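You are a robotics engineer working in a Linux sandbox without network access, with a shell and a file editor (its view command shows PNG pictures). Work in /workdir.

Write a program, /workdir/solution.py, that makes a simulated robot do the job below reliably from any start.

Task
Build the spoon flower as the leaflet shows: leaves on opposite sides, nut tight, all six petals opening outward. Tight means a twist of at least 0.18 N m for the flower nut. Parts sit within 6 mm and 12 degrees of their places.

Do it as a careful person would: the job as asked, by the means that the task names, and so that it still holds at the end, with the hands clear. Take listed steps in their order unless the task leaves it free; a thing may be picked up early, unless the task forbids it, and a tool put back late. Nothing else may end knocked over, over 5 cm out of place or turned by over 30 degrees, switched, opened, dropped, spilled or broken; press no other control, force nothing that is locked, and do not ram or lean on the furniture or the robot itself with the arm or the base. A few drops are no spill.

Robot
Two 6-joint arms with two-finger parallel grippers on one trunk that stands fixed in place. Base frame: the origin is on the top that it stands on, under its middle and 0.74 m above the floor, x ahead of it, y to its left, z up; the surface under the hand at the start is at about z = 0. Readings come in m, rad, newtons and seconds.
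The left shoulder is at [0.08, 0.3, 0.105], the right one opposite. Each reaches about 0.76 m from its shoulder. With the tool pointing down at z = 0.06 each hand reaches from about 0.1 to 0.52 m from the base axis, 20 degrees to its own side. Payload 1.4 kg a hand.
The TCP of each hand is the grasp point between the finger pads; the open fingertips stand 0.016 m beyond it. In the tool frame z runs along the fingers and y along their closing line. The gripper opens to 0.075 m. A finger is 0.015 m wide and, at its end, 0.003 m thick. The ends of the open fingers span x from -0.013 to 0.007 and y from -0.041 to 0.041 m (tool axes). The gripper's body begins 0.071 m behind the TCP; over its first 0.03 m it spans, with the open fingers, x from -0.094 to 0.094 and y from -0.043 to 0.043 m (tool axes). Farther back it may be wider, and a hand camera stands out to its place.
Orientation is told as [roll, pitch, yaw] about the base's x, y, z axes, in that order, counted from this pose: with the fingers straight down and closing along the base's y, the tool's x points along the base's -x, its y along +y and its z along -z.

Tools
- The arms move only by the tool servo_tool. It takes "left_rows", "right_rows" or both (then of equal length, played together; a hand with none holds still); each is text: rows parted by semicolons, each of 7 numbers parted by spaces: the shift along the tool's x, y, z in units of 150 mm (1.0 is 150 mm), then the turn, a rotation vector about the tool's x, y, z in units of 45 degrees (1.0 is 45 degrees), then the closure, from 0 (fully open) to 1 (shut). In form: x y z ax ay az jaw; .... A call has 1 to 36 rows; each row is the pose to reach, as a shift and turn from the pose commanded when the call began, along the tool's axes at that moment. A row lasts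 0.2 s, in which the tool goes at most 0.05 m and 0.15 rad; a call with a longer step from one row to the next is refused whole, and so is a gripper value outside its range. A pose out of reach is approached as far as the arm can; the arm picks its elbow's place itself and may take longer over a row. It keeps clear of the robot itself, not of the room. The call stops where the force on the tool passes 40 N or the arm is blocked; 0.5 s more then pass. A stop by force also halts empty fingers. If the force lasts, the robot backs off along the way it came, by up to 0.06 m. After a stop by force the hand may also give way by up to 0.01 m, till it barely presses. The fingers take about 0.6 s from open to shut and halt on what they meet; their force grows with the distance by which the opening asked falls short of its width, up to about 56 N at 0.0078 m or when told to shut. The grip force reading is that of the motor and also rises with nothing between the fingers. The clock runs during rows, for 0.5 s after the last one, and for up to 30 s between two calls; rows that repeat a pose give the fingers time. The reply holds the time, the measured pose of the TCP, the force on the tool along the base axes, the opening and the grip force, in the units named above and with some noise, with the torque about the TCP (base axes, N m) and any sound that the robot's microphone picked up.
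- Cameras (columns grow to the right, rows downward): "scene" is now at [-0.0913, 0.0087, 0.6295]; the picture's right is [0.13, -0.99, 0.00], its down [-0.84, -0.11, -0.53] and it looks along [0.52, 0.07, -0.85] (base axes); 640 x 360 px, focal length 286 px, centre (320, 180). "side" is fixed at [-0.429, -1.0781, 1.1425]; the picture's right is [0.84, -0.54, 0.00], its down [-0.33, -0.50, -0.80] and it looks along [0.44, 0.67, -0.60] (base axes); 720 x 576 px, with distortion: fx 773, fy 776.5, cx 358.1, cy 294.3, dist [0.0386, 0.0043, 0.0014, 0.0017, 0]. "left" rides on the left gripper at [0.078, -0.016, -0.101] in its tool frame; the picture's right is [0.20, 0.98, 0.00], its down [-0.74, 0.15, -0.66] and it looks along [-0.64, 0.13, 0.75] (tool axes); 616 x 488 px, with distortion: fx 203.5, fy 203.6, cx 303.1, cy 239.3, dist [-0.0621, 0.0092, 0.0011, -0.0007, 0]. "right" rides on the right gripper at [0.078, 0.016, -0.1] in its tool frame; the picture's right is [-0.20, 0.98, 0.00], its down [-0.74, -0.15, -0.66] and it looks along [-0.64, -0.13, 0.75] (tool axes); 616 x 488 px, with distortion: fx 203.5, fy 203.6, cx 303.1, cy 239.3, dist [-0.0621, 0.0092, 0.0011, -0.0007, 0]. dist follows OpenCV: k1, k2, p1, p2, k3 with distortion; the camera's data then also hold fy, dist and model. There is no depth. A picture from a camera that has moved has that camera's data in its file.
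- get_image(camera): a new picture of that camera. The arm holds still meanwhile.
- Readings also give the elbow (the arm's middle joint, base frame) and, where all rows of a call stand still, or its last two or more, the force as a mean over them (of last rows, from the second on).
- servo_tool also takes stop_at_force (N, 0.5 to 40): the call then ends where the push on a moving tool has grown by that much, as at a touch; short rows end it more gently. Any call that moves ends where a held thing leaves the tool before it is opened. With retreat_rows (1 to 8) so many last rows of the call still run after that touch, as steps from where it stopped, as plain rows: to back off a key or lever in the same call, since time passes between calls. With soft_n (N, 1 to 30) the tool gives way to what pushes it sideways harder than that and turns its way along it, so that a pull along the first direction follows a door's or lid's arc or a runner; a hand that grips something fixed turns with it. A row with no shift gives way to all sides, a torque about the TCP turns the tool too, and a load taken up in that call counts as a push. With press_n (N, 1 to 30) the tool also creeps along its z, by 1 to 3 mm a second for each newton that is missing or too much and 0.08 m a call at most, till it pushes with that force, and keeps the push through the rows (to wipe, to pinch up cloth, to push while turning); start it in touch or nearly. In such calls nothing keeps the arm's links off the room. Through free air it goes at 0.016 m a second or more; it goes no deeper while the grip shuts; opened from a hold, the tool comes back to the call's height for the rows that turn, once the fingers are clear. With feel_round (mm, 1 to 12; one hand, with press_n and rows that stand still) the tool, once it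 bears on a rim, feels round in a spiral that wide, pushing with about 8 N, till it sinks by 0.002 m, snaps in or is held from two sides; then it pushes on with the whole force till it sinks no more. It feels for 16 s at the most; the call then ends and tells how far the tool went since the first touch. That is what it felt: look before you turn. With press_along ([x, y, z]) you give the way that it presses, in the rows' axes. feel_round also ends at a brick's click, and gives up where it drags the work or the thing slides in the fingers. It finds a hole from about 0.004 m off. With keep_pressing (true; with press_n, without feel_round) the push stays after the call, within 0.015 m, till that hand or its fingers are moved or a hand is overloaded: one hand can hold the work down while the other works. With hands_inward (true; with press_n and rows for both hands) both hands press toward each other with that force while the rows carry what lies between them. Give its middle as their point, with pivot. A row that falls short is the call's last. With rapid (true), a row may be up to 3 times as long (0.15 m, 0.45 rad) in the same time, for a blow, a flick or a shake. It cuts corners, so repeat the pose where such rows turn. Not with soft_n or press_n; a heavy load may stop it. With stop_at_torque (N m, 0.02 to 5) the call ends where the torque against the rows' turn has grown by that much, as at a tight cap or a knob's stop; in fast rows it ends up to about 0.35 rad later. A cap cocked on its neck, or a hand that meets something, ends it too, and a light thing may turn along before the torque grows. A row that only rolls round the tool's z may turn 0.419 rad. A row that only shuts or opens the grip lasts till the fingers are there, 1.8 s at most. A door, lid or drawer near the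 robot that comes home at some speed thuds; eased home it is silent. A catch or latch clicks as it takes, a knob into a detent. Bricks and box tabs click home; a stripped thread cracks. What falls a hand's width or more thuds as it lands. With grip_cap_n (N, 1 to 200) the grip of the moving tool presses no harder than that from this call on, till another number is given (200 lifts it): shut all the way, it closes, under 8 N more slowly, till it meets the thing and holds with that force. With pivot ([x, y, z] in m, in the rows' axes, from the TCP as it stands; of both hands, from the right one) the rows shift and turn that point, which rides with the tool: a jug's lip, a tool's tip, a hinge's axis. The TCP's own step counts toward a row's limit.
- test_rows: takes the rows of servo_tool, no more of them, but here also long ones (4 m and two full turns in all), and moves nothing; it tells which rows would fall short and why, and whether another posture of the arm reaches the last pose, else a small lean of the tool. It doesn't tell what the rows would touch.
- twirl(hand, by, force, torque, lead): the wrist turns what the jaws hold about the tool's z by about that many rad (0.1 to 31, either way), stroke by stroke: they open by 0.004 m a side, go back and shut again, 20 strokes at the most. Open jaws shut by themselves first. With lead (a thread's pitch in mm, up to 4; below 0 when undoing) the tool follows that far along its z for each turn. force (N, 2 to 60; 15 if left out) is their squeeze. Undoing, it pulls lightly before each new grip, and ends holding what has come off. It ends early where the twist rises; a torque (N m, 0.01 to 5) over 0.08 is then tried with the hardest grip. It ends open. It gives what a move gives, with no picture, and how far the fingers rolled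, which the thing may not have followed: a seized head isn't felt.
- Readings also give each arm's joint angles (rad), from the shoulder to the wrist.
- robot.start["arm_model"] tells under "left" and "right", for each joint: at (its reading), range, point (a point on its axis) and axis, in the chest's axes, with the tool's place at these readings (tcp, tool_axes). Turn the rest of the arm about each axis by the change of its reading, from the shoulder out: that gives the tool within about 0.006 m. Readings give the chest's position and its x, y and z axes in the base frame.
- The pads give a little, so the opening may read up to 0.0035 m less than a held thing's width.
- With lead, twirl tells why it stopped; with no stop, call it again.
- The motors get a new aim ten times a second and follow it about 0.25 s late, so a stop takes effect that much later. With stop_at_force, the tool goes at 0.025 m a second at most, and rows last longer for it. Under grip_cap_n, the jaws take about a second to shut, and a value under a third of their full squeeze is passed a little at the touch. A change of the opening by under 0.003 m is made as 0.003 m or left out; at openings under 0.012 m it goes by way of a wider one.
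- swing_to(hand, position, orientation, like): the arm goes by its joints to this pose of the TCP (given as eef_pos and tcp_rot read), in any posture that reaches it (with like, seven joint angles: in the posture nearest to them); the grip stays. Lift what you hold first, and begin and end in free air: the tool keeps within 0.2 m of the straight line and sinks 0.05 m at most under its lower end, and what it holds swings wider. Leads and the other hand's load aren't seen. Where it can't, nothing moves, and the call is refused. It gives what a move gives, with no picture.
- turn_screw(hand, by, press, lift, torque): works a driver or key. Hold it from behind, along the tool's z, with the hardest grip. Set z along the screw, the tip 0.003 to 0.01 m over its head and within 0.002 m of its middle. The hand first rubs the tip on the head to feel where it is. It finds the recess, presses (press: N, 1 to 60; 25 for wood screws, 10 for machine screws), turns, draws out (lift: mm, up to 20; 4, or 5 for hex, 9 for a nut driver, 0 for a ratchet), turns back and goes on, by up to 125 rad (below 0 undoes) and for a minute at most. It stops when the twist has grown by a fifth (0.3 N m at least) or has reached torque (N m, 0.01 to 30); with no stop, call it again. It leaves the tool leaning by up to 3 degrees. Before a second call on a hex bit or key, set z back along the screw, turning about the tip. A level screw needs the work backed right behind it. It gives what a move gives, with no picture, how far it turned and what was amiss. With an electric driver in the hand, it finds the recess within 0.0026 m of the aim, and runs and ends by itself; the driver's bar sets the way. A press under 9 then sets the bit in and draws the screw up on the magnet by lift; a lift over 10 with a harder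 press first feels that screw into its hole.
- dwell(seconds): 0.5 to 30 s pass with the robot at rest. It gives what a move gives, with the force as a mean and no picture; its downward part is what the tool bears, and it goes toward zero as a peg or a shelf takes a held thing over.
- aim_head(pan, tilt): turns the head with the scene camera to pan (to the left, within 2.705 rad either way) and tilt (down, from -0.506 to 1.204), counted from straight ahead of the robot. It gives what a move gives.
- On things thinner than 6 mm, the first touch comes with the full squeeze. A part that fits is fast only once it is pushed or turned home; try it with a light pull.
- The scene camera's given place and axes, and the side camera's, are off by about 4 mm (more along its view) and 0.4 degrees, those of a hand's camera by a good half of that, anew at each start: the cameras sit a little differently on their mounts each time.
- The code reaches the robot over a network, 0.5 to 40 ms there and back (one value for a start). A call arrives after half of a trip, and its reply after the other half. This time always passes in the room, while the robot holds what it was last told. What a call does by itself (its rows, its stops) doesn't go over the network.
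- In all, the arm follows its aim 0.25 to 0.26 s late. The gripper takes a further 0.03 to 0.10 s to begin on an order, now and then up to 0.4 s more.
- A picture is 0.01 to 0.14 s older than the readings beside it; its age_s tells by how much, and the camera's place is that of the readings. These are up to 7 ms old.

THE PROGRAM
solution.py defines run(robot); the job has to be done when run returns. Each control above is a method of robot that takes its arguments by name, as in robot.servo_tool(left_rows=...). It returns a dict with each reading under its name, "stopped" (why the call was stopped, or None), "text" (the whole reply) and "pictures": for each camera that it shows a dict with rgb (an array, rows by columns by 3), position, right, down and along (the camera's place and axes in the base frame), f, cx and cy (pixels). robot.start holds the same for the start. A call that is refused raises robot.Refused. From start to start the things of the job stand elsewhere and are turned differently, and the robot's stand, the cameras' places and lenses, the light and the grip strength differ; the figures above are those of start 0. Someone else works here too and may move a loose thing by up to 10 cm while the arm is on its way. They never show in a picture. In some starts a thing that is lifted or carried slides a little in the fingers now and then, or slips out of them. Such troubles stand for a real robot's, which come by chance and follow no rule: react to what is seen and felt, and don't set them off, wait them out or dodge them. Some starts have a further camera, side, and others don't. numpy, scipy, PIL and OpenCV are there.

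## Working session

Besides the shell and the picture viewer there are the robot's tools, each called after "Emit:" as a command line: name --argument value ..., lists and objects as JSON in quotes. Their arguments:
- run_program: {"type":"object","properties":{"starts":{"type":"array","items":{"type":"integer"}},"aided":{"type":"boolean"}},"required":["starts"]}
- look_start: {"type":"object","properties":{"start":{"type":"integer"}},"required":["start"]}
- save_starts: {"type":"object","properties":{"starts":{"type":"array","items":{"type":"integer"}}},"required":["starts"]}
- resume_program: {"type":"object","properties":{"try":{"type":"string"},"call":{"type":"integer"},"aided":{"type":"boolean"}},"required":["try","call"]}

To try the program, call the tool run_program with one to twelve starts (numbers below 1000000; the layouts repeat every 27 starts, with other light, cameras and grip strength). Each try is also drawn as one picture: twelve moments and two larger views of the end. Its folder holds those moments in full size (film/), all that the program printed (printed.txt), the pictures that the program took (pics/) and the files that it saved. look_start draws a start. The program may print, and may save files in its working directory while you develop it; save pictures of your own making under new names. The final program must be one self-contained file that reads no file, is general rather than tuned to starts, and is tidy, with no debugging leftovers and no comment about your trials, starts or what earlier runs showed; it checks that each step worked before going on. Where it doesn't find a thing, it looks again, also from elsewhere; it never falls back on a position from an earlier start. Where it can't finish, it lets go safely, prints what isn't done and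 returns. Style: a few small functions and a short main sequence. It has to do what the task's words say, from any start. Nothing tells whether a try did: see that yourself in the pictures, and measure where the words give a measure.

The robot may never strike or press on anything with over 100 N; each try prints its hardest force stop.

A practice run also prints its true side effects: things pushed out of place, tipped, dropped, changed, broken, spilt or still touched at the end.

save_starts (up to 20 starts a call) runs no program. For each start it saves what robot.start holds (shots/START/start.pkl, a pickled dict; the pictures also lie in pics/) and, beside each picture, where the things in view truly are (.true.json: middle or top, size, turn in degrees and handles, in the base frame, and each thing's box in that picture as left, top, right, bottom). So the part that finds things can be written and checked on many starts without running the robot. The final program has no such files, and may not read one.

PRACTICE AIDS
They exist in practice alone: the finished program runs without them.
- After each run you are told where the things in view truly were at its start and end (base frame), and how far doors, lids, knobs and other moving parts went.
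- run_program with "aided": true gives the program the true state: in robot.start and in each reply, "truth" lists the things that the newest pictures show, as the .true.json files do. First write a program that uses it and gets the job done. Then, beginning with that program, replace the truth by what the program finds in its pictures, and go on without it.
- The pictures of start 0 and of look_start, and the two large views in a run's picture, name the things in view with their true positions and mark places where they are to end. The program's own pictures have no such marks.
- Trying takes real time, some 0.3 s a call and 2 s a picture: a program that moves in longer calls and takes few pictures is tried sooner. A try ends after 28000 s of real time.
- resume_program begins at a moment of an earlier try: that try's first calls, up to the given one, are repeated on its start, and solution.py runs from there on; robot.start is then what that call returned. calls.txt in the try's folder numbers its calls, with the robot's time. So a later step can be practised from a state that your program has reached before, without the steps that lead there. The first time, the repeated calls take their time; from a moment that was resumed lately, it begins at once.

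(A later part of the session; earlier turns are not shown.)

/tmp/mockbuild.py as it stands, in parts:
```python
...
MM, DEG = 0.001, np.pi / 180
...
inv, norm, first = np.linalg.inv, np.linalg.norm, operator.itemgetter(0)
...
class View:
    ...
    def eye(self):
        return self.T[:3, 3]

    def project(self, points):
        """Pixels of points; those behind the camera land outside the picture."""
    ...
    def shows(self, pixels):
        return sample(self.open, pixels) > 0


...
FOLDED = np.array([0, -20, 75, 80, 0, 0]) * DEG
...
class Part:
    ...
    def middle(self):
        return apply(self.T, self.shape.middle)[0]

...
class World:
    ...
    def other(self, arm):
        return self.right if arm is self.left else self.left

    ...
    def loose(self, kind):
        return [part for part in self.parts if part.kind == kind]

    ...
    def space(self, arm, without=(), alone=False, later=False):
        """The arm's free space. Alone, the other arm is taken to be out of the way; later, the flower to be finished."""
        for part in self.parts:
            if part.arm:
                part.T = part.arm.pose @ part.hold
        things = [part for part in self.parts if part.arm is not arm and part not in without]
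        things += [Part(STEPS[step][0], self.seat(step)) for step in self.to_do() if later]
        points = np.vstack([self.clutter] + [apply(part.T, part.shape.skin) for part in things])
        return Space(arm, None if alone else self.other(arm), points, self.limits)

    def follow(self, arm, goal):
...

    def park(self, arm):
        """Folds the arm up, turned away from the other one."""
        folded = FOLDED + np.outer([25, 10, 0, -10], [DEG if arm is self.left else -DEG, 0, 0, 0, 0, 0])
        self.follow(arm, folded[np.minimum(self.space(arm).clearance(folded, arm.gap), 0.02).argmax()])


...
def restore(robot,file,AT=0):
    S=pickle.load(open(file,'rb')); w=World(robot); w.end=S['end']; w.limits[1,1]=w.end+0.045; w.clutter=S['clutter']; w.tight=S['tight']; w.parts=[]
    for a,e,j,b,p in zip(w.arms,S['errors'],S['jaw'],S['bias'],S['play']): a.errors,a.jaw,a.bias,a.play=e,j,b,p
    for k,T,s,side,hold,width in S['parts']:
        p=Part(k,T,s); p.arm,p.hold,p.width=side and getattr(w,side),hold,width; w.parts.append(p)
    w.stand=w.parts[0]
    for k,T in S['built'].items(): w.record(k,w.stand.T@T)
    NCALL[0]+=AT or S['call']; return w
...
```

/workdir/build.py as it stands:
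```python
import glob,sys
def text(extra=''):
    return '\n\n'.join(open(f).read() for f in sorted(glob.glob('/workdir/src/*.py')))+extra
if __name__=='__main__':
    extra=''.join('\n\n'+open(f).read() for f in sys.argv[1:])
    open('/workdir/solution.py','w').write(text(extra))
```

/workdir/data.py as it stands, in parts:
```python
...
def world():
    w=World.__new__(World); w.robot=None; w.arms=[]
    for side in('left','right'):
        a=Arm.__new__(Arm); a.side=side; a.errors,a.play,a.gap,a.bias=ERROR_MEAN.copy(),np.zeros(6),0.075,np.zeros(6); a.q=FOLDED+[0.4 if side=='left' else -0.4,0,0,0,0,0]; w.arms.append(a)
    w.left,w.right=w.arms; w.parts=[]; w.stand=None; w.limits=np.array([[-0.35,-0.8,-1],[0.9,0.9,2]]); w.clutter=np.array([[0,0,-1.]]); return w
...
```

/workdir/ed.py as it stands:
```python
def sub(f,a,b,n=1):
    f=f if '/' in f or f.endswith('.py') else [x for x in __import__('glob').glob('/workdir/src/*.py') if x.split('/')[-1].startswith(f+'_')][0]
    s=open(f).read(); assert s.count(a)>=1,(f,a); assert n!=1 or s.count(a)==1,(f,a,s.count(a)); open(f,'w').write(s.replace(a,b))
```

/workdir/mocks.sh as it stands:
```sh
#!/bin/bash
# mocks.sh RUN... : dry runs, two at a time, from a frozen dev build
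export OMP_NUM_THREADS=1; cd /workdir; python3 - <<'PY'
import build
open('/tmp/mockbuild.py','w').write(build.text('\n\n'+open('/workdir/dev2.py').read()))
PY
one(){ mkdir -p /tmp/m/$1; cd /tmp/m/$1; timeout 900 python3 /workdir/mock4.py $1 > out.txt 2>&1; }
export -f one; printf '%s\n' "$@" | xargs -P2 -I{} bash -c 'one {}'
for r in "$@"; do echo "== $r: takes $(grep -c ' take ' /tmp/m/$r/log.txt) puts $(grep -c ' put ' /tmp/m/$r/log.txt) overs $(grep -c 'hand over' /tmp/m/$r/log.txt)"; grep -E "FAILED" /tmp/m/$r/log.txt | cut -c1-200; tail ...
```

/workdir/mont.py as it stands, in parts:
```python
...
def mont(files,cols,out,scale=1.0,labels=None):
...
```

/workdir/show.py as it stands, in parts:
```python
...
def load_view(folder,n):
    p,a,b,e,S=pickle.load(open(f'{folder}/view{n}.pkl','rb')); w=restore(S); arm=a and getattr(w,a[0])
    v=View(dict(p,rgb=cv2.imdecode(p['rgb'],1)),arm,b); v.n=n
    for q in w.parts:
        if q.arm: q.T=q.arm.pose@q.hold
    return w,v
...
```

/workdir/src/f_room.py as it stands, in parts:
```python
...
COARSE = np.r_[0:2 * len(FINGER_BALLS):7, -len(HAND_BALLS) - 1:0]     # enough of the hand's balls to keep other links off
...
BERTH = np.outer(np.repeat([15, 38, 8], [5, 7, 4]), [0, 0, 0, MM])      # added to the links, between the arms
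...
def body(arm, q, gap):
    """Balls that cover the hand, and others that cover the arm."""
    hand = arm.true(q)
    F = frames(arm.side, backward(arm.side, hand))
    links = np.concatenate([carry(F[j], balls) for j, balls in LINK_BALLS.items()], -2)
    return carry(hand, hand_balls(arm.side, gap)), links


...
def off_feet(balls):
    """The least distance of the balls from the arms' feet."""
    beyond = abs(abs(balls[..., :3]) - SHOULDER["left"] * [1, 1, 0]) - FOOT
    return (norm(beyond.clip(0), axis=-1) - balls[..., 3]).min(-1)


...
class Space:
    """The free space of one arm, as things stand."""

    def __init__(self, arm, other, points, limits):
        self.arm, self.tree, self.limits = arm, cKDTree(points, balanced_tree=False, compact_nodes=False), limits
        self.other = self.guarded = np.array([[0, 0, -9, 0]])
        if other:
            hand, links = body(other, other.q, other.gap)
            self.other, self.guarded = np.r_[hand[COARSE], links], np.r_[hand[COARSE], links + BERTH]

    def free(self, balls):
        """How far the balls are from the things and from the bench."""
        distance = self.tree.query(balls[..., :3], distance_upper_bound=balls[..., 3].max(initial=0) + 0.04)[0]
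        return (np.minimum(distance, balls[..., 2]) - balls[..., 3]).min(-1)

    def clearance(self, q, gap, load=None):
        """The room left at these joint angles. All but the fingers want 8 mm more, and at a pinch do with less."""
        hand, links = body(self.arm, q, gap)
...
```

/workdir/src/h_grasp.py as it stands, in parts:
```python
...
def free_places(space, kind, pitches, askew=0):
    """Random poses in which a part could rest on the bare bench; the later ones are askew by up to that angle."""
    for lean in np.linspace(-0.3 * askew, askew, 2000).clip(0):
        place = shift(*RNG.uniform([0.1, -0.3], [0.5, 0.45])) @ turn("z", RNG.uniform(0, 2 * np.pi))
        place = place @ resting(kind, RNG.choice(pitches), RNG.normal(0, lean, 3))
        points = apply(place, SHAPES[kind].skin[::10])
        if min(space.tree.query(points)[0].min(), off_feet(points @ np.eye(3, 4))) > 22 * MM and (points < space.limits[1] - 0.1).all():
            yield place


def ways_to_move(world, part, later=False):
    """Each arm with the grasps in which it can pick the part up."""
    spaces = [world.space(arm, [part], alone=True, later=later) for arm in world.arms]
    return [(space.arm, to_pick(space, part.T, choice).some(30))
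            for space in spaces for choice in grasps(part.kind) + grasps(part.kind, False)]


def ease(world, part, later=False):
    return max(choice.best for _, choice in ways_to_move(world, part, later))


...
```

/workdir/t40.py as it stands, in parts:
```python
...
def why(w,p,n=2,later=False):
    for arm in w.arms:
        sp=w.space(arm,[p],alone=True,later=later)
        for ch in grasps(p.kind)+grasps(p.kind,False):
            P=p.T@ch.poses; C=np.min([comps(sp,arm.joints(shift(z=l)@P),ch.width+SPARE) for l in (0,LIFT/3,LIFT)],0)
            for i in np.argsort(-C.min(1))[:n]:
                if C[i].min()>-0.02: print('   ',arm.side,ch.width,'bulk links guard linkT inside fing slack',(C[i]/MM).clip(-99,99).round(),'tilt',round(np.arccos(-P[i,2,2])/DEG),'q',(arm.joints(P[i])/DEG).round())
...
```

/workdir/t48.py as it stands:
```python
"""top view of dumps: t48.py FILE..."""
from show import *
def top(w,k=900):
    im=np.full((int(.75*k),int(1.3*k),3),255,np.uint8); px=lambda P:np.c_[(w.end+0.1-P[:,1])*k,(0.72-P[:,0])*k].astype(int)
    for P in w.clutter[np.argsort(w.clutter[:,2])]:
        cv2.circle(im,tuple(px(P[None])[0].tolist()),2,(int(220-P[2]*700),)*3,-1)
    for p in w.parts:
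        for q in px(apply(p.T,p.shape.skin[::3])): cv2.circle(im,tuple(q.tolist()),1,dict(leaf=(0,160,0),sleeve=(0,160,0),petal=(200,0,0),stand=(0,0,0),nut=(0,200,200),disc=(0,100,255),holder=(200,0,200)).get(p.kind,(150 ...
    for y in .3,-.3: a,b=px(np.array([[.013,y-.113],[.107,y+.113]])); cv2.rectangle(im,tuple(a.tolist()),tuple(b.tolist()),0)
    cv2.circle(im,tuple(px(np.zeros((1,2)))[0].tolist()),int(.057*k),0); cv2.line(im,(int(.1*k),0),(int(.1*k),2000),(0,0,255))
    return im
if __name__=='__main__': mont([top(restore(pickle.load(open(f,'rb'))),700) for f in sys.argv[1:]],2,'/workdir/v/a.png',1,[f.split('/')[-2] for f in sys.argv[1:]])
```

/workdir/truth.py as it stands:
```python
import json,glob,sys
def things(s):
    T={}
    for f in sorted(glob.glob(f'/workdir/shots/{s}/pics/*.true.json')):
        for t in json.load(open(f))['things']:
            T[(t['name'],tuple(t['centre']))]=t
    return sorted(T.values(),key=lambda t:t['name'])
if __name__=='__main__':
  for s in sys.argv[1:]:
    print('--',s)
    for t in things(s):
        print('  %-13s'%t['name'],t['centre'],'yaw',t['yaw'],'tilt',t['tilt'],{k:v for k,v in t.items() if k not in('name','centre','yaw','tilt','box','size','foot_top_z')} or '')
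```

View /workdir/start0/pics/000_side.png

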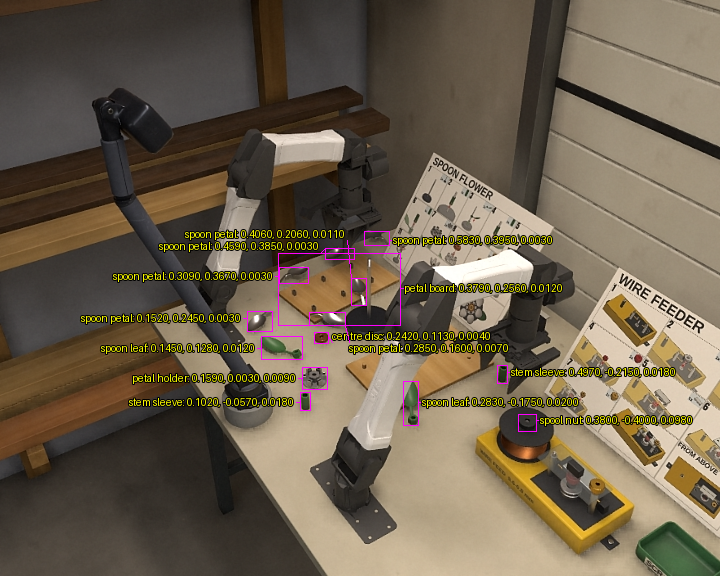

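```bash
cd /workdir && export OMP_NUM_THREADS=1 && cat src/l_mount.py && cat > t51.py <<'EOF'
from t40 import *
w=world()
for a in -10,0,5,10,15,20,25:
    hand,links=body(w.left,FOLDED+[a*DEG,0,0,0,0,0],0.075); B=np.r_[hand,links]; print(a,(B[:,1]+B[:,3]).max())
EOF
python3 t51.py
```

```text
# ---------------------------------------------------------------- mounting parts

STEM_TOP, SOCKET_TOP = 189 * MM, 170 * MM
TURNS = {"sleeve": 18, "leaf": 1, "holder": 6, "disc": 18, "nut": 18, "petal": 1}    # in how many ways each part fits
NUT_RUN, STROKE = 7 * MM, 90 * DEG     # how far the nut runs down the thread, and how far one stroke turns it
TWEAKS = (shift(*np.r_[np.zeros((1, 3)), ring(1.2 * MM, 0, 6), ring(2 * MM, 0, 4, 0.5)].T)
          @ turn("z", np.array([0, 4, -4, 8, -8, 12, -12, 2, -2, 6, -6]) * DEG))
NUT_TILT = 30 * DEG                    # of the hand that turns it
TWIST = 0.25                           # N m; 0.18 counts as tight


def at_height(world, T, height):
    """The same poses at that height over the stand's foot."""
    return shift(z=world.stand.T[2, 3] + height - T[..., 2, 3]) @ T


def rim_of(world, kind, seat):
    """The pose in which a part first meets the stem or its socket."""
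    return at_height(world, seat, SOCKET_TOP if kind == "petal" else STEM_TOP)


def release_gap(kind, width):
    return width + (SPARE / 2 if kind == "petal" else SPARE)


def room_to_mount(world, space, kind, seats, poses, width):
    """The clearance with which the hand can bring the part to each seat in each grasp, and let go."""
    low = at_height(world, seats, np.maximum(seats[:, 2, 3] - world.stand.T[2, 3], 0.145))[:, None]
    above, gap = shift(z=12 * MM) @ rim_of(world, kind, seats)[:, None], release_gap(kind, width)
    stations = [(low @ poses, gap), (above @ poses, width)] + [(low @ poses @ shift(z=-back), gap) for back in (LIFT / 3, LIFT)]
    return room_along(space, stations)


def wishes_for(world, kind, seats):
    """The families of grasps in which a part can be mounted on one of these seats."""
    space = world.space(world.left, alone=True)
    wishes = [choice.rated(room_to_mount(world, space, kind, seats, choice.poses, choice.width).max(0), 1.5 * MM)
              for choice in grasps(kind)]
    return [wanted for wanted in wishes if len(wanted.poses)]


def choose_sides(world):
    """Takes another pair of the stem's flats for the leaves if the arm cannot bring them to the leaflet's pair."""
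    def merit(angle):
        seats = world.seat(LEAF) @ turn("z", np.array([[angle], [angle + np.pi]]))
        return min(4 * MM, *[max([from_above("leaf", 20, wanted).best for wanted in wishes_for(world, "leaf", seat)] + [-1])
                             for seat in seats])

    world.stand.T = world.stand.T @ turn("z", max([0, 60 * DEG, -60 * DEG], key=merit))


def register(world, view, spot, screens):
    """Shifts the view so that it shows the flower around that spot where it is known to be."""
    def merit(start):
        met = shifted_edges(view, view.project(apply(start, points)), normals, reach)[1]
        return met.sum() - (norm(start - stand.T) / (2 * MM)) ** 2

    stand, ray = world.stand, spot - view.eye
    piece, reach = stand.shape.near(apply(inv(stand.T), spot)[0], 0.05), max(6, round(view.f[0] * 7 * MM / norm(ray)))
    points, normals = outline(piece, stand.T, view, screens)
    T = max(shift(*np.outer(unit(ray), np.arange(-6, 6.1, 1.5) * MM)) @ stand.T, key=merit)
    T, met = fit(piece, T, [view], [2.5 * MM] * 3 + [1e-5] * 3, (reach, 3, 2, 2, 1.5), screens, loose=0)
    view.T = stand.T @ inv(T) @ view.T
    return met.mean()


def lookout_posts(world, part, spot):
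    """Poses of the right hand from which it sees, across the left camera's view, the spot where the part is to go in."""
    space, posts = world.space(world.right), []
    eyes = [(world.left.pose @ world.left.mount())[:3, 3]]
    for _ in range(2 if part.kind == "petal" else 1):
        T = viewpoint(space, spot, eyes, (0, 0.85), 8 * MM if part.kind == "petal" else 0.03)[1]
        if T is not None:
            posts.append(T)
            eyes.append((T @ world.right.mount())[:3, 3])
    return posts


def measure(world, part, posts):
    """Finds the held part's pose against the flower in the same pictures, and from it how the hand holds it."""
    left, right = world.arms
    views = [world.look(left)]
    for post in posts:
        with contextlib.suppress(Blocked):
            if norm(right.pose - post) > 0.1:
                world.follow(right, right.joints(post))
            views.append(world.look(right))
    posts.reverse()
    pad, T, hand = left.pose @ PAD, left.pose @ part.hold, (hand_solids(left.gap), left.pose)
    seen = [register(world, view, T[:3, 3], [hand, (part.shape.solids, T)]) for view in views]
    options = dict(screens=[hand, (world.stand.shape.solids, world.stand.T)], loose=0.25 * MM, frame=pad)
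    fine, turns = (5, 4, 3, 2, 2, 1.5, 1.5), np.array([0.01, 2 if part.kind == "petal" else 0.01, 0.01]) * DEG
    T, met = fit(part.shape, T, views, np.r_[[2 * MM] * 3, turns], fine, **options)
    if met.mean() < 0.55:       # it may have slid or swung between the pads
        spread = np.r_[4 * MM, 2 * MM, 4 * MM, turns + [0, 4 * DEG, 0]]
        slid = best_fit(part.shape, swung(T, pad, (-24, -13, -6, 0, 6, 13, 24)), views, spread, (12, 7) + fine, **options)
        T, met = slid if slid[1].mean() > met.mean() + 0.04 else (T, met)
    if max(seen) < 0.3 or met.mean() < 0.3:
        raise Failed(f"the {part.kind} and the flower are not seen where they should be")
    if part.kind == "petal":    # what counts is where its tang is
        T = fit(part.shape.near(0, 22 * MM), T, views, [MM] * 3 + [1e-4] * 3, fine[-4:], options["screens"], 0.1 * MM)[0]
    change, part.hold = untwist(inv(T) @ left.pose @ part.hold), inv(left.pose) @ T
    if norm(change[3:]) > 9 * DEG:
        raise Failed(f"the {part.kind} has swung in the grip")
    return T


def enter(world, part, seat):
    """Lines the held part up over the stem or its socket, by sight, and starts it in."""
    def hand(height):
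        return shift(z=height * MM) @ aim @ inv(part.hold)

    arm = world.left
    aim = rim = rim_of(world, part.kind, seat)
    arm.settle(hand(10))
    posts = lookout_posts(world, part, rim[:3, 3] + [0, 0, 5 * MM])
    measure(world, part, posts)
    for offset in np.r_[np.zeros((2, 3)), ring(1.3 * MM, 0, 4), ring(2 * MM, 0, 4, np.pi / 4)]:
        aim = rim @ shift(*offset)
        for _ in range(4):
            arm.settle(hand(4), 0.4 * MM, 4)
            if norm((measure(world, part, posts) - aim)[:2, 3]) < 0.8 * MM:
                break
        for start, depth in (4, -1.5), (-1.5, -3.5):
            arm.glide(hand(start), hand(depth), 1.1 * MM)
            arm.press(hand(depth), aim[:3, 3], 1.5)
            x, y, z = (measure(world, part, posts) - rim)[:3, 3]
            if z < -2.3 * MM and np.hypot(x, y) < 3 * MM:
                return
            if z > -0.6 * MM:
                break
        arm.glide(arm.pose, shift(z=6 * MM - z) @ arm.pose, 3 * MM)
    raise Failed(f"the {part.kind} does not go in")


def lower(world, part, seat):
    """Takes the started part down as far as the hand has room. Where it catches, it is pressed, then shifted and twisted."""
    def hand(height):
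        return shift(z=height) @ way[count - 1] @ tweak @ inv(part.hold)

    def left():
        return (arm.pose - hand(0))[2, 3]

    arm, gap = world.left, release_gap(part.kind, part.width)
    way = shift(z=np.arange((arm.pose @ part.hold - seat)[2, 3].clip(0), -1.5 * MM, -0.5 * MM)) @ seat
    poses = way @ inv(part.hold)
    room = room_along(world.space(arm, alone=True), [(poses, gap), (poses @ BACK, gap)])
    count = max(1, np.logical_and.accumulate((room > 2 * MM) | (way[:, 2, 3] > 0.145)).sum())
    world.make_room(arm, np.r_[poses[:count], poses[:count] @ BACK])
    for number, tweak in enumerate(TWEAKS):
        if number:
            arm.glide(arm.pose, hand(left() + 3 * MM), 2 * MM)
        before = np.inf
        while 2.5 * MM < left() < before - 1.5 * MM:
            before = left()
            arm.glide(hand(before), hand(max(before - 7 * MM, 0)), 1.5 * MM)
            if left() > max(before - 3 * MM, 2.5 * MM):
                arm.press(hand(left() - MM), (arm.pose @ part.hold)[:3, 3], 2)
        if left() < 4.5 * MM:
            return
    raise Failed(f"the {part.kind} sticks")


def confirm(world, step, seat):
    """Looks whether the part of a step sits at that seat, if in doubt again from elsewhere, and notes what is seen."""
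    kind, stand, views = STEPS[step][0], world.stand, []
    shape, middle = SHAPES[kind], apply(seat, SHAPES[kind].middle)[0]
    for _ in range(2):
        world.record(step, seat)
        fresh = look_closer(world, middle, 2, (0.15, 0.75), 0.035, views)
        world.record(step, None)
        for view in fresh:
            register(world, view, middle, [(shape.solids, seat)])
        views += fresh
        T, met = search(shape, seat, views, [0.5 * MM, 0.5 * MM, MM, 2 * DEG, 2 * DEG, 5 * DEG], (5, 5, 4, 3, 2, 2, 1.5),
                        [(stand.shape.solids, stand.T)])
        if met.mean() > 0.4 and norm((T - seat)[:3, 3]) < 3.5 * MM:
            world.record(step, T if kind in BOWLS else seat @ turn("z", heading((inv(seat) @ T)[:3, 0])))
            return True
    return False


def bring(world, part, seats):
    """Takes the held part, from above and from outside, over the seat that suits the hand best, and returns that seat."""
    arm, kind, grasp = world.left, part.kind, inv(part.hold)
    space = world.space(arm, alone=True)
    room = room_to_mount(world, space, kind, seats, grasp, part.width)[:, 0]
    if room.max() < -1.5 * MM:
        raise Failed(f"the {kind} cannot be mounted as the hand holds it")
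    seat = seats[(np.minimum(room, 5 * MM) - abs(arm.joints(seats @ grasp)[:, 4:]).sum(1) * MM).argmax()]
    way = rim_of(world, kind, seat) @ shift(*np.linspace([0, 0, 12], [18 * (kind == "petal"), 0, 36], 7).T * MM) @ grasp
    way = way[:max(1, np.logical_and.accumulate(room_along(space, [(way, part.width)]) > 1.5 * MM).sum())]
    world.make_room(arm, way)
    world.move(arm, way[-1])
    arm.glide(way[-1], way[0], 5 * MM)
    return seat


def mount(world, step):
    """Fetches the part of a step and puts it on the flower."""
    kind, arm = STEPS[step][0], world.left
    seats = world.seat(step) @ turn("z", np.arange(TURNS[kind]) * 2 * np.pi / TURNS[kind])
    part = fetch(world, kind, wishes_for(world, kind, seats))
    for attempt in range(3):
        if attempt or kind == "petal":
            inspect(world, part)
        seat = bring(world, part, seats)
        try:
            enter(world, part, seat)
            lower(world, part, seat)
            break
        except Failed:
            rise = (rim_of(world, kind, seat) - arm.pose @ part.hold)[2, 3] + 20 * MM
            arm.glide(arm.pose, shift(z=max(rise, 10 * MM)) @ arm.pose, 3 * MM)
            check_hold(arm, part)
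            if attempt == 2:
                raise
    pose = arm.pose
    world.parts.remove(part)
    arm.grip(release_gap(kind, part.width))
    arm.glide(pose, pose @ BACK, 5 * MM)
    if not confirm(world, step, seat):
        raise Failed(f"the {kind} is not in its place")


def firm_stroke(arm, path, force):
    """Turns the nut in small steps, the first ones with open fingers, and returns the greatest twist that it met.
    That shows in how much more the last joint lags behind its command than in free air."""
    lags, most = [], 0
    with contextlib.suppress(Failed):
        for q in path:
            if len(lags) == 4:
                arm.grip(0, force)
            arm.send([q] * 3)
            lags.append(abs(q[5] - arm.q[5]))
            if len(lags) > 5:
                most = max(most, (np.mean(lags[-2:]) - np.mean(lags[1:4])) * STIFFNESS[5] / np.cos(NUT_TILT))
            if most > TWIST:
                break
    return most


def tighten(world):
    """Runs the nut down with a light grip, stroke by stroke, and then twists it tight with a firmer one."""
    def hand(angle, sunk):
        return seat @ shift(z=-sunk) @ turn("z", start - angle) @ shift(z=19 * MM) @ pointing(0, NUT_TILT) @ inv(PAD)

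    def swing(angle):
        reached = wrap(heading(hand(0, 0)[:3, 1]) - heading(arm.pose[:3, 1]))
        arm.wiggle(arm.joints(hand(np.linspace(reached, angle, 12), sunk)), fade=0)

    arm, seat, gap = world.left, world.seat(NUT), grasps("nut")[0].width + SPARE
    start = heading(apply(inv(seat), SHOULDER["left"])[0]) + np.pi + STROKE / 2
    world.open(arm, gap)
    world.park(world.right)
    world.move(arm, hand(STROKE / 2, 0) @ BACK)
    arm.glide(hand(STROKE / 2, 0) @ BACK, hand(STROKE / 2, 0), 4 * MM)
    snug, twist_met, force = False, 0, 30
    for stroke in range(45):
        sunk = min(stroke * 0.3 * MM, NUT_RUN - MM)
        swing(0)
        arm.settle(hand(0, sunk), 1.2 * MM)
        angles = np.linspace(0, STROKE, 31)[1:]
        path = arm.joints(hand(angles, sunk + MM * angles / STROKE))
        if snug:
            twist_met = firm_stroke(arm, path, force)
            snug, force = twist_met > 0.1, force + 7 * (twist_met > 0.1)
        else:
            arm.grip(0, 20)
            try:
                arm.send(path[1::2], stop_at_torque=0.11)
            except Failed:
                snug = True
        arm.grip(gap)
        if twist_met > 0.9 * TWIST:
            break
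    swing(STROKE / 2)
    arm.glide(hand(STROKE / 2, sunk), hand(STROKE / 2, sunk) @ BACK, 5 * MM)
    world.tight = twist_met > 0.9 * TWIST and confirm(world, NUT, shift(z=-NUT_RUN) @ seat)
    holder = world.stand.T @ world.built[HOLDER]
    if not world.tight:
        world.record(NUT, seat)
        raise Failed("the nut has not come tight on its seat")
    if not confirm(world, HOLDER, holder):
        world.record(HOLDER, holder)
-10 0.37585910732026795
0 0.363
5 0.37837476242521584
10 0.39856179091328625
15 0.41807544998815566
20 0.4367672289215948
25 0.45449487198951566
```

```bash
cd /workdir && export OMP_NUM_THREADS=1 && cat > e1.py <<'EOF'
from ed import *
sub('f','''    """The free space of one arm, as things stand."""

    def __init__(self, arm, other, points, limits):
        self.arm, self.tree, self.limits = arm, cKDTree(points, balanced_tree=False, compact_nodes=False), limits
        self.other = self.guarded = np.array([[0, 0, -9, 0]])
        if other:
            hand, links = body(other, other.q, other.gap)
            self.other, self.guarded = np.r_[hand[COARSE], links], np.r_[hand[COARSE], links + BERTH]
''','''    """The free space of one arm beside the other arm's hand and links and the points of things."""

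    def __init__(self, arm, hand, links, points, limits):
        self.arm, self.tree, self.limits = arm, cKDTree(points, balanced_tree=False, compact_nodes=False), limits
        self.other, self.guarded = np.r_[hand[COARSE], links], np.r_[hand[COARSE], links + BERTH]
''')
sub('g','''Alone, the other arm is taken to be out of the way;''','''Alone, the other arm is taken to be parked;''')
sub('g','''        return Space(arm, None if alone else self.other(arm), points, self.limits)
''','''        other = self.other(arm)
        return Space(arm, *body(other, self.folded(other)[0] if alone else other.q, other.gap), points, self.limits)
''')
sub('g','''    def park(self, arm):
        """Folds the arm up, turned away from the other one."""
        folded = FOLDED + np.outer([25, 10, 0, -10], [DEG if arm is self.left else -DEG, 0, 0, 0, 0, 0])
''','''    def folded(self, arm):
        """Joint angles for parking. The first are turned away from the other arm as far as the bench's end allows."""
        away, sign = (np.clip((self.limits[1, 1] - 0.39) / 0.22, 0, 0.44), 1) if arm is self.left else (0.44, -1)
        return FOLDED + np.outer([away, 0.17, 0, -0.17], [sign, 0, 0, 0, 0, 0])

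    def park(self, arm):
        folded = self.folded(arm)
''')
sub('h','''    """Random poses in which a part could rest on the bare bench; the later ones are askew by up to that angle."""
    for lean in np.linspace(-0.3 * askew, askew, 2000).clip(0):
''','''    """Random poses in which a part could rest on the bare bench. Later ones are more cramped, and askew by up to that angle."""
    for lean, margin in np.linspace([-0.2 * askew, 22 * MM], [askew, 8 * MM], 6000).clip(0):
''')
sub('h','''off_feet(points @ np.eye(3, 4))) > 22 * MM and''','''off_feet(points @ np.eye(3, 4))) > margin and''')
EOF
python3 e1.py; grep -n "Space(" src/*.py dev2.py; ./mocks.sh 052_start33 056_start55 056_start59 056_start65 056_start78 056_start54
```

```text
src/g_world.py:81:        return Space(arm, *body(other, self.folded(other)[0] if alone else other.q, other.gap), points, self.limits)
== 052_start33: takes 19 puts 5 overs 4
The flower is built.
calls 867 sim 2469.700000000004 real 105.39843511581421
MB 228
== 056_start55: takes 20 puts 6 overs 4
The flower is built.
calls 920 sim 2694.6000000000045 real 89.58907294273376
MB 223
== 056_start59: takes 20 puts 6 overs 2
   70 c866 v151 FAILED in take no free way for the left arm ['take', 'make_room', 'park', 'follow', 'route'] [] []
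   73 c866 v151 FAILED in free_hands no free way for the left arm ['free_hands', 'park', 'follow', 'route'] [] []
Trouble: no free way for the left arm.
second survey
calls 721 sim 2009.1000000000042 real 75.55006003379822
MB 224
== 056_start65: takes 22 puts 8 overs 4
mock: beyond limits left [  0.77 -26.64  61.52  83.02 -20.92 -37.9 ] ['bring', 'move', 'follow', 'travel', '_shook', 'send', 'g', 'servo']
The flower is built.
calls 882 sim 2488.400000000006 real 104.92682838439941
MB 226
== 056_start78: takes 22 puts 9 overs 4
   92 c976 v168 FAILED in meeting no room to hand the petal over ['meeting'] [] []
Trouble: no room to hand the petal over.
second survey
calls 817 sim 2244.300000000006 real 92.00809454917908
MB 217
== 056_start54: takes 21 puts 8 overs 2
   75 c952 v169 FAILED in better_place no way to move a petal ['better_place'] [] []
Trouble: no way to move a petal.
second survey
calls 786 sim 2170.4000000000055 real 74.74170565605164
MB 220
```

```bash
cd /workdir && export OMP_NUM_THREADS=1; for r in 056_start59 056_start78 056_start54; do echo == $r; grep -vE "closer|press|measure|enter|lowered" /tmp/m/$r/log.txt | tail -12 | cut -c1-200; done; grep -n "beyond limits" -B6 mock.py; cat src/e_arm.py
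```

```text
== 056_start59
   57 c794 v135    closed [] gap 36.0 moved [-0.    0.05  0.    0.    0.    0.01] miss [-0.01  0.   -0.02]
   59 c809 v139   inspect [] hold [-0.  0. -0.  0.  0. -0.] true-seen [ -85.76  191.61 -114.63] yaw 72.0/-55 tilt 58/16.4 2
   62 c847 v150   confirm 11 True [] [-0.  0.  0.  0.  0.  0.] true-seen [  95.03   60.77 -192.41] yaw 89.0/-30 tilt 58/0.0
   62 c847 v150   mounted 8
   62 c847 v150 MOUNT 12 petal
   64 c847 v150   better place left 1
   64 c847 v150   take left petal [362.98 154.05  10.77] tilt 36 rel 22 merit 3.1
   64 c857 v151    closed [] gap 39.0 moved [-0.02  0.05 -0.02  0.01  0.    0.01] miss [-0.01  0.   -0.02]
   64 c858 v151   put left [180.62  39.06   0.38]
   67 c865 v151   take right petal [204.95  74.76   3.16] tilt 44 rel 102 merit 11.9
   70 c866 v151 FAILED in take no free way for the left arm ['take', 'make_room', 'park', 'follow', 'route'] [] []
   73 c866 v151 FAILED in free_hands no free way for the left arm ['free_hands', 'park', 'follow', 'route'] [] []
== 056_start78
   89 c946 v166   confirm 12 True [] [0. 0. 0. 0. 0. 0.] true-seen [  52.03  104.23 -181.41] yaw -32.0/30 tilt 60/0.0
   89 c946 v166   mounted 7
   89 c946 v166 MOUNT 13 petal
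   90 c946 v166   better place left 1
   90 c946 v166   take left petal [451.97  90.54  -0.15] tilt 14 rel 54 merit -4.4
   90 c956 v167    closed [] gap 6.0 moved [-0.   -0.07 -0.   -0.01  0.   -0.01] miss [ 0.02 -0.   -0.02]
   90 c957 v167   put left [ 98.4  -23.29   0.38]
   91 c964 v167   take right petal [116.51  15.98   3.16] tilt 44 rel 102 merit 11.9
   92 c975 v168    closed [] gap 6.0 moved [-0.01 -0.03 -0.   -0.    0.02 -0.01] miss [-0.1  0.  -0. ]
   92 c976 v168   hand over
   92 c976 v168 FAILED in meeting no room to hand the petal over ['meeting'] [] []
   92 c976 v168   put right [116.6   63.78   0.38]
== 056_start54
   60 c875 v152 MOUNT 12 petal
   61 c875 v152   better place left 1
   61 c875 v152   take left petal [149.54 244.5    3.  ] tilt 10 rel 48 merit 5.4
   61 c886 v153    closed [] gap 6.0 moved [ 0.   -0.02  0.   -0.   -0.01 -0.  ] miss [-0.03  0.   -0.01]
   61 c887 v153   put left [92.96 -0.3   0.38]
   61 c894 v153   take left petal [135.94   4.01   3.16] tilt 2 rel 56 merit 9.1
   61 c903 v154    closed [] gap 36.0 moved [-0.    0.05  0.    0.01  0.    0.01] miss [-0.02  0.   -0.02]
   62 c917 v158   inspect [] hold [ 0.  0.  0.  0.  0. -0.] true-seen [ 71.3  242.12 -85.56] yaw -47.0/-112 tilt 67/44.2 1
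   64 c952 v169   confirm 12 True [] [-0. -0.  0.  0.  0.  0.] true-seen [  10.03   90.23 -184.41] yaw 72.0/30 tilt 48/0.0
   64 c952 v169   mounted 4
   64 c952 v169 MOUNT 13 petal
   75 c952 v169 FAILED in better_place no way to move a petal ['better_place'] [] []
19-    def servo_tool(s,rapid=False,**k):
20-        for h in s.T:
21-            if h+'_rows' in k:
22-                R=np.array([r.split() for r in k[h+'_rows'].split(';')],float); assert len(R)<=36; P=[s.T[h]]+[s.T[h]@core.twist(r[:6]*np.repeat([.15,np.pi/4],3)) for r in R]
23-                for a,b in zip(P,P[1:]):
24-                    d=core.untwist(np.linalg.inv(a)@b); assert np.linalg.norm(d[:3])<.05*(1+2*rapid) and np.linalg.norm(d[3:])<.15*(1+2*rapid),d
25:                    if core.slack(core.backward(h,b))<0: print('mock: beyond limits',h,core.backward(h,b)/core.DEG,[f.name for f in __import__('traceback').extract_stack()][-9:-1]) if core.slack(core.backward(h,a))>=0 else 0
# ---------------------------------------------------------------- arms

WIGGLE = np.array([0.4, 0.42, -0.7, 0.8, 0.8, 0.8]) * DEG   # twice this, to and fro, just frees the joints from friction
STIFFNESS = np.array([80, 80, 80, 10, 10, 10])              # of the joints, in N m per rad


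class Arm:
    """An arm, with the model that turns its readings into true poses."""

    def __init__(self, robot, side):
        self.robot, self.side = robot, side
        self.errors, self.play = ERROR_MEAN.copy(), np.zeros(6)
        self.q, self.jaw, self.bias = None, 0.0, np.zeros(6)
        self.read(robot.start)
        self.resume()

    def read(self, reply):
        T = shift(*reply[self.side + "_eef_pos"])
        T[:3, :3] = Rotation.from_euler("xyz", reply[self.side + "_tcp_rot"]).as_matrix()
        q = backward(self.side, T @ DOWN)
        if self.q is not None:
            self.play = np.clip(self.play + np.where(abs(q - self.q) > 0.1 * DEG, q - self.q, 0) / (0.25 * DEG), -1, 1)
        self.q, self.gap, self.reply = q, reply[self.side + "_finger_gap"], reply

    def resume(self):
        """Makes the present pose the commanded one. If that is refused, the next way through free air makes up for it."""
        self.command = forward(self.side, self.q)
        angles = Rotation.from_matrix((self.command @ DOWN)[:3, :3]).as_euler("xyz")
        self.sure = False
        with contextlib.suppress(self.robot.Refused):
            self.read(self.robot.swing_to(hand=self.side, position=self.command[:3, 3].tolist(), orientation=angles.tolist()))
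            self.sure = True

    @property
    def base(self):
        return shift(*SHOULDER[self.side]) @ twist(self.errors[13:19]) @ shift(*-SHOULDER[self.side])

    def mount(self):
        return MOUNT[self.side] @ twist(self.errors[-6:])

    def offsets(self, q):
        return self.errors[:6] + self.errors[12] * sag(self.side, q)

    def true(self, q):
        return self.base @ forward(self.side, q + self.offsets(q))

    @property
    def pose(self):
        return self.true(self.q - self.errors[6:12] * self.play)

    def joints(self, T):
        """The readings at which the hand has that true pose."""
        q = backward(self.side, inv(self.base) @ T)
        return q - self.offsets(q - self.errors[:6])

    def send(self, path, **options):
        """Commands one set of joint angles a row."""
        for at in range(0, len(path), 36):
            poses = forward(self.side, np.clip(path[at:at + 36], LOW, HIGH))
            rows = [np.r_[untwist(T) / np.repeat([0.15, np.pi / 4], 3), self.jaw] for T in inv(self.command) @ poses]
            text = "; ".join(" ".join(f"{x:.7f}" for x in row) for row in rows)
            self.read(self.robot.servo_tool(**{self.side + "_rows": text}, **options))
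            self.command = poses[-1]
            stop, short = self.reply["stopped"], any("out of reach" in key for key in self.reply)
            if stop or short:
                self.resume()
                raise Failed(f"the {self.side} arm {stop}") if stop else Blocked(f"the {self.side} arm fell short")

    def steps(self, goal, stride=1.0):
        """The way from here to these joint angles, cut into rows."""
        T = forward(self.side, np.linspace(self.q, goal, 12))
        moves = np.array([untwist(step) for step in inv(T[:-1]) @ T[1:]])
        size = 11 * max(norm(moves[:, :3], axis=1).max() / 0.04, norm(moves[:, 3:], axis=1).max() / 0.125)
        return np.linspace(self.q, goal, int(size / stride) + 2)

    def travel(self, goal, clearance=None):
        """Goes straight to these joint angles, slowly where there is little room, and leads by as much as friction holds back."""
        rows = self.steps(goal)
        room = ndimage.minimum_filter1d(clearance(rows), 3) if clearance else np.ones(len(rows))
        time = np.cumsum(0.03 / room.clip(0.008, 0.03))
        share = np.interp(np.linspace(time[0], time[-1], int(time[-1] - time[0]) + 2), time, np.linspace(0, 1, len(rows)))
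        lead = np.clip(goal - self.q, -abs(WIGGLE), abs(WIGGLE)) - self.bias
        self.send(self.q + np.outer(np.r_[share, 1, 1], goal - self.q) + lead, rapid=True)
        if not self.sure:
            self.resume()

    def wiggle(self, path, strength=2.3, fade=4):
        """Follows the path with a slight tremble, which frees the joints from friction and then dies away."""
        if slack(path[-1]) < 0:
            raise Failed(f"the {self.side} arm does not reach that far")
        sizes = np.r_[np.full(len(path), strength), np.linspace(strength, 1.4, fade + 1)[1:], 0]
        path = np.array(list(path) + [path[-1]] * (fade + 1))
        size = WIGGLE + [0, abs(sag(self.side, path[-1])[1]), 0, 0, 0, 0]     # a loaded shoulder has more friction
        self.send(path - self.bias + np.outer(sizes * (-1.0) ** np.arange(-len(sizes), 0), size), rapid=True)
        self.play = np.zeros(6)

    def settle(self, T, within=0.6 * MM, tries=3):
        """Brings the hand, in free air, exactly to a pose nearby."""
        for _ in range(tries):
            q = self.joints(T)
            self.wiggle(self.steps(q, 0.3)[1:], 3.1, 10)
            self.bias = np.clip(self.bias + 0.5 * (self.q - q), -1.6 * DEG, 1.6 * DEG)
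            if norm((self.pose - T)[:3, 3]) < within:
                break

    def glide(self, start, end, step=2 * MM, strength=2.3):
        """Moves the hand slowly along a straight line."""
        move = untwist(inv(start) @ end)
        n = max(2, int(np.ceil(max(norm(move[:3]) / step, norm(move[3:]) / (15 * step)))))
        self.wiggle(self.joints(np.array([start @ twist(move * (i + 1) / n) for i in range(n)])), strength)

    def press(self, T, point, force):
        """With the hand in that pose, pushes a point of it straight down for a moment.
        A command that merely lay lower would push it sideways as well."""
        q = self.joints(T)
        give = (adjoint(shift(*-point)) @ jacobian(self.side, q))[2] / STIFFNESS
        self.wiggle(q - np.outer(force * np.minimum(np.arange(1, 10) / 4, 1), give))
        self.send([self.q])

    def grip(self, gap, force=200):
        """Opens the fingers to that gap, or for 0 shuts them with that force."""
        self.jaw = float(np.clip(1 - gap / 0.075, 0, 1))
        self.send([backward(self.side, self.command)] * (2 if gap else 6), grip_cap_n=force)
```

```bash
cd /workdir && export OMP_NUM_THREADS=1; ls /tmp/m/056_start59/*.pkl | grep -v view | tr '\n' ' '; cat > t51.py <<'EOF'
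from t40 import *
w=restore('/tmp/m/056_start54/mount13.pkl'); p=w.loose('petal')[0]; print(p.middle,w.limits)
for arm,ch in ways_to_move(w,p): print(arm.side,ch.width,len(ch.poses),ch.best)
why(w,p,2)
w0=restore('runs/056_start54/survey0.pkl'); print([(p.kind,(p.middle/MM).round(),round(ease(w0,p)/MM),round(max(ease(w0,p,True),-1)/MM)) for p in w0.loose('petal')])
EOF
timeout 300 python3 t51.py; grep -E "take|put" /tmp/m/056_start54/log.txt | head -12
```

```text
/tmp/m/056_start59/enter0.pkl /tmp/m/056_start59/enter1.pkl /tmp/m/056_start59/enter10.pkl /tmp/m/056_start59/enter11.pkl /tmp/m/056_start59/enter2.pkl /tmp/m/056_start59/enter3.pkl /tmp/m/056_start59/enter4.pkl /tmp/m/056_start59/enter5.pkl /tmp/m/056_start59/enter6.pkl /tmp/m/056_start59/enter7.pkl /tmp/m/056_start59/enter8.pkl /tmp/m/056_start59/enter9.pkl /tmp/m/056_start59/mount0.pkl /tmp/m/056_start59/mount1.pkl /tmp/m/056_start59/mount10.pkl /tmp/m/056_start59/mount11.pkl /tmp/m/056_start59/mount12.pkl /tmp/m/056_start59/mount2.pkl /tmp/m/056_start59/mount3.pkl /tmp/m/056_start59/mount4.pkl /tmp/m/056_start59/mount5.pkl /tmp/m/056_start59/mount6.pkl /tmp/m/056_start59/mount7.pkl /tmp/m/056_start59/mount8.pkl /tmp/m/056_start59/mount9.pkl /tmp/m/056_start59/over10.pkl /tmp/m/056_start59/over9.pkl /tmp/m/056_start59/stop476.pkl /tmp/m/056_start59/tighten.pkl [0.58 0.4  0.  ] [[-0.35 -0.8  -1.  ]
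 [ 0.9   0.45  2.  ]]
left 0.036000000000000004 0 -inf
left 0.007 0 -inf
left 0.006 0 -inf
left 0.039 0 -inf
left 0.0055 0 -inf
right 0.036000000000000004 0 -inf
right 0.007 0 -inf
right 0.006 0 -inf
right 0.039 0 -inf
right 0.0055 0 -inf
    left 0.036000000000000004 bulk links guard linkT inside fing slack [-20.  -3.  99.  99.  -8.  -8.  -8.] tilt 34 q [   5.   74.   13.  100.  -34. -103.]
    left 0.039 bulk links guard linkT inside fing slack [-19.   6.  81.  99. -12. -20. -13.] tilt 35 q [   6.   77.   13.  115.  -28. -129.]
    left 0.0055 bulk links guard linkT inside fing slack [ -9.  67.  99.  99. -10.  -4.   6.] tilt 45 q [ -2.  34. 107.  -2. -16. 100.]
    left 0.0055 bulk links guard linkT inside fing slack [-17.  39.  99.  99.   5.  -8.   7.] tilt 48 q [ -4.  36. 106.  -4. -24.  98.]
    5 c11 v3   take left sleeve [100.   -57.66  18.21] tilt 45 rel 45 merit 11.6
    9 c64 v12   take right leaf [142.06 126.96  11.49] tilt 12 rel 25 merit 4.9
    9 c77 v13   put right [178.13  74.58   3.08]
    9 c82 v13   take left leaf [136.88  90.35  11.55] tilt 12 rel 25 merit 8.2
   15 c132 v22   take right sleeve [ 550.16 -175.25   18.48] tilt 45 rel 45 merit 7.6
   16 c143 v23   put right [270.22  33.92   0.  ]
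   16 c152 v23   take left sleeve [270.2   33.86  18.  ] tilt 45 rel 45 merit 11.6
   19 c206 v32   take left leaf [ 280.82 -176.1    20.22] tilt 35 rel 30 merit 8.1
   23 c254 v41   take right sleeve [ 495.1  -215.1    18.51] tilt 45 rel 45 merit 7.6
   24 c265 v42   put right [236.34  59.04   0.  ]
   24 c272 v42   take left sleeve [236.31  58.98  18.  ] tilt 45 rel 45 merit 11.6
   26 c319 v51   take left holder [156.33   2.53   8.89] tilt 30 rel 30 merit 11.8Traceback (most recent call last):
  File "/workdir/t51.py", line 5, in <module>
    w0=restore('runs/056_start54/survey0.pkl'); print([(p.kind,(p.middle/MM).round(),round(ease(w0,p)/MM),round(max(ease(w0,p,True),-1)/MM)) for p in w0.loose('petal')])
                                                                                     ~~~~~^^^^^^^^^^^^^^^
OverflowError: cannot convert float infinity to integer
```

```bash
cd /workdir && export OMP_NUM_THREADS=1; timeout 200 python3 t48.py runs/056_start54/survey0.pkl /tmp/m/056_start59/stop476.pkl; cp v/a.png v/b.png; cat > t51.py <<'EOF'
from t40 import *
f='runs/056_start54'; S=restore(f+'/survey0.pkl'); p=max(S.loose('petal'),key=lambda p:p.middle[0]); print(p.middle,S.end); L=[]
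for n in range(1,60):
    if os.path.exists(f'{f}/view{n}.pkl'):
        w,v=load_view(f,n)
        if v.shows(v.project(p.middle)): L.append((norm(v.eye-p.middle),n,v))
L.sort(key=first); mont([v.rgb[...,::-1].copy() for d,n,v in L[:6]],3,'v/a.png',1,[str(n) for d,n,v in L[:6]])
EOF
timeout 200 python3 t51.py
```

```text
[0.58 0.4  0.  ] 0.4040000000000005Traceback (most recent call last):
  File "/workdir/t48.py", line 12, in <module>
    if __name__=='__main__': mont([top(restore(pickle.load(open(f,'rb'))),700) for f in sys.argv[1:]],2,'/workdir/v/a.png',1,[f.split('/')[-2] for f in sys.argv[1:]])
                                       ~~~~~~~^^^^^^^^^^^^^^^^^^^^^^^^^^^
  File "/workdir/data.py", line 62, in restore
    S=pickle.load(open(file,'rb')) if isinstance(file,str) else file; w=world(); w.built={}; w.end=S['end']; w.limits[1,1]=w.end+0.045; w.tight=S['tight']; w.truth=S['truth']
                                                                                                   ~^^^^^^^
TypeError: tuple indices must be integers or slices, not str
Traceback (most recent call last):
  File "/workdir/t51.py", line 5, in <module>
    w,v=load_view(f,n)
        ~~~~~~~~~^^^^^
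  File "/workdir/show.py", line 7, in load_view
    p,a,b,e,S=pickle.load(open(f'{folder}/view{n}.pkl','rb')); w=restore(S); arm=a and getattr(w,a[0])
                                                                 ~~~~~~~^^^
  File "/workdir/data.py", line 62, in restore
    S=pickle.load(open(file,'rb')) if isinstance(file,str) else file; w=world(); w.built={}; w.end=S['end']; w.limits[1,1]=w.end+0.045; w.tight=S['tight']; w.truth=S['truth']
                                                                                                                           ~~~~~^~~~~~
TypeError: unsupported operand type(s) for +: 'NoneType' and 'float'
```

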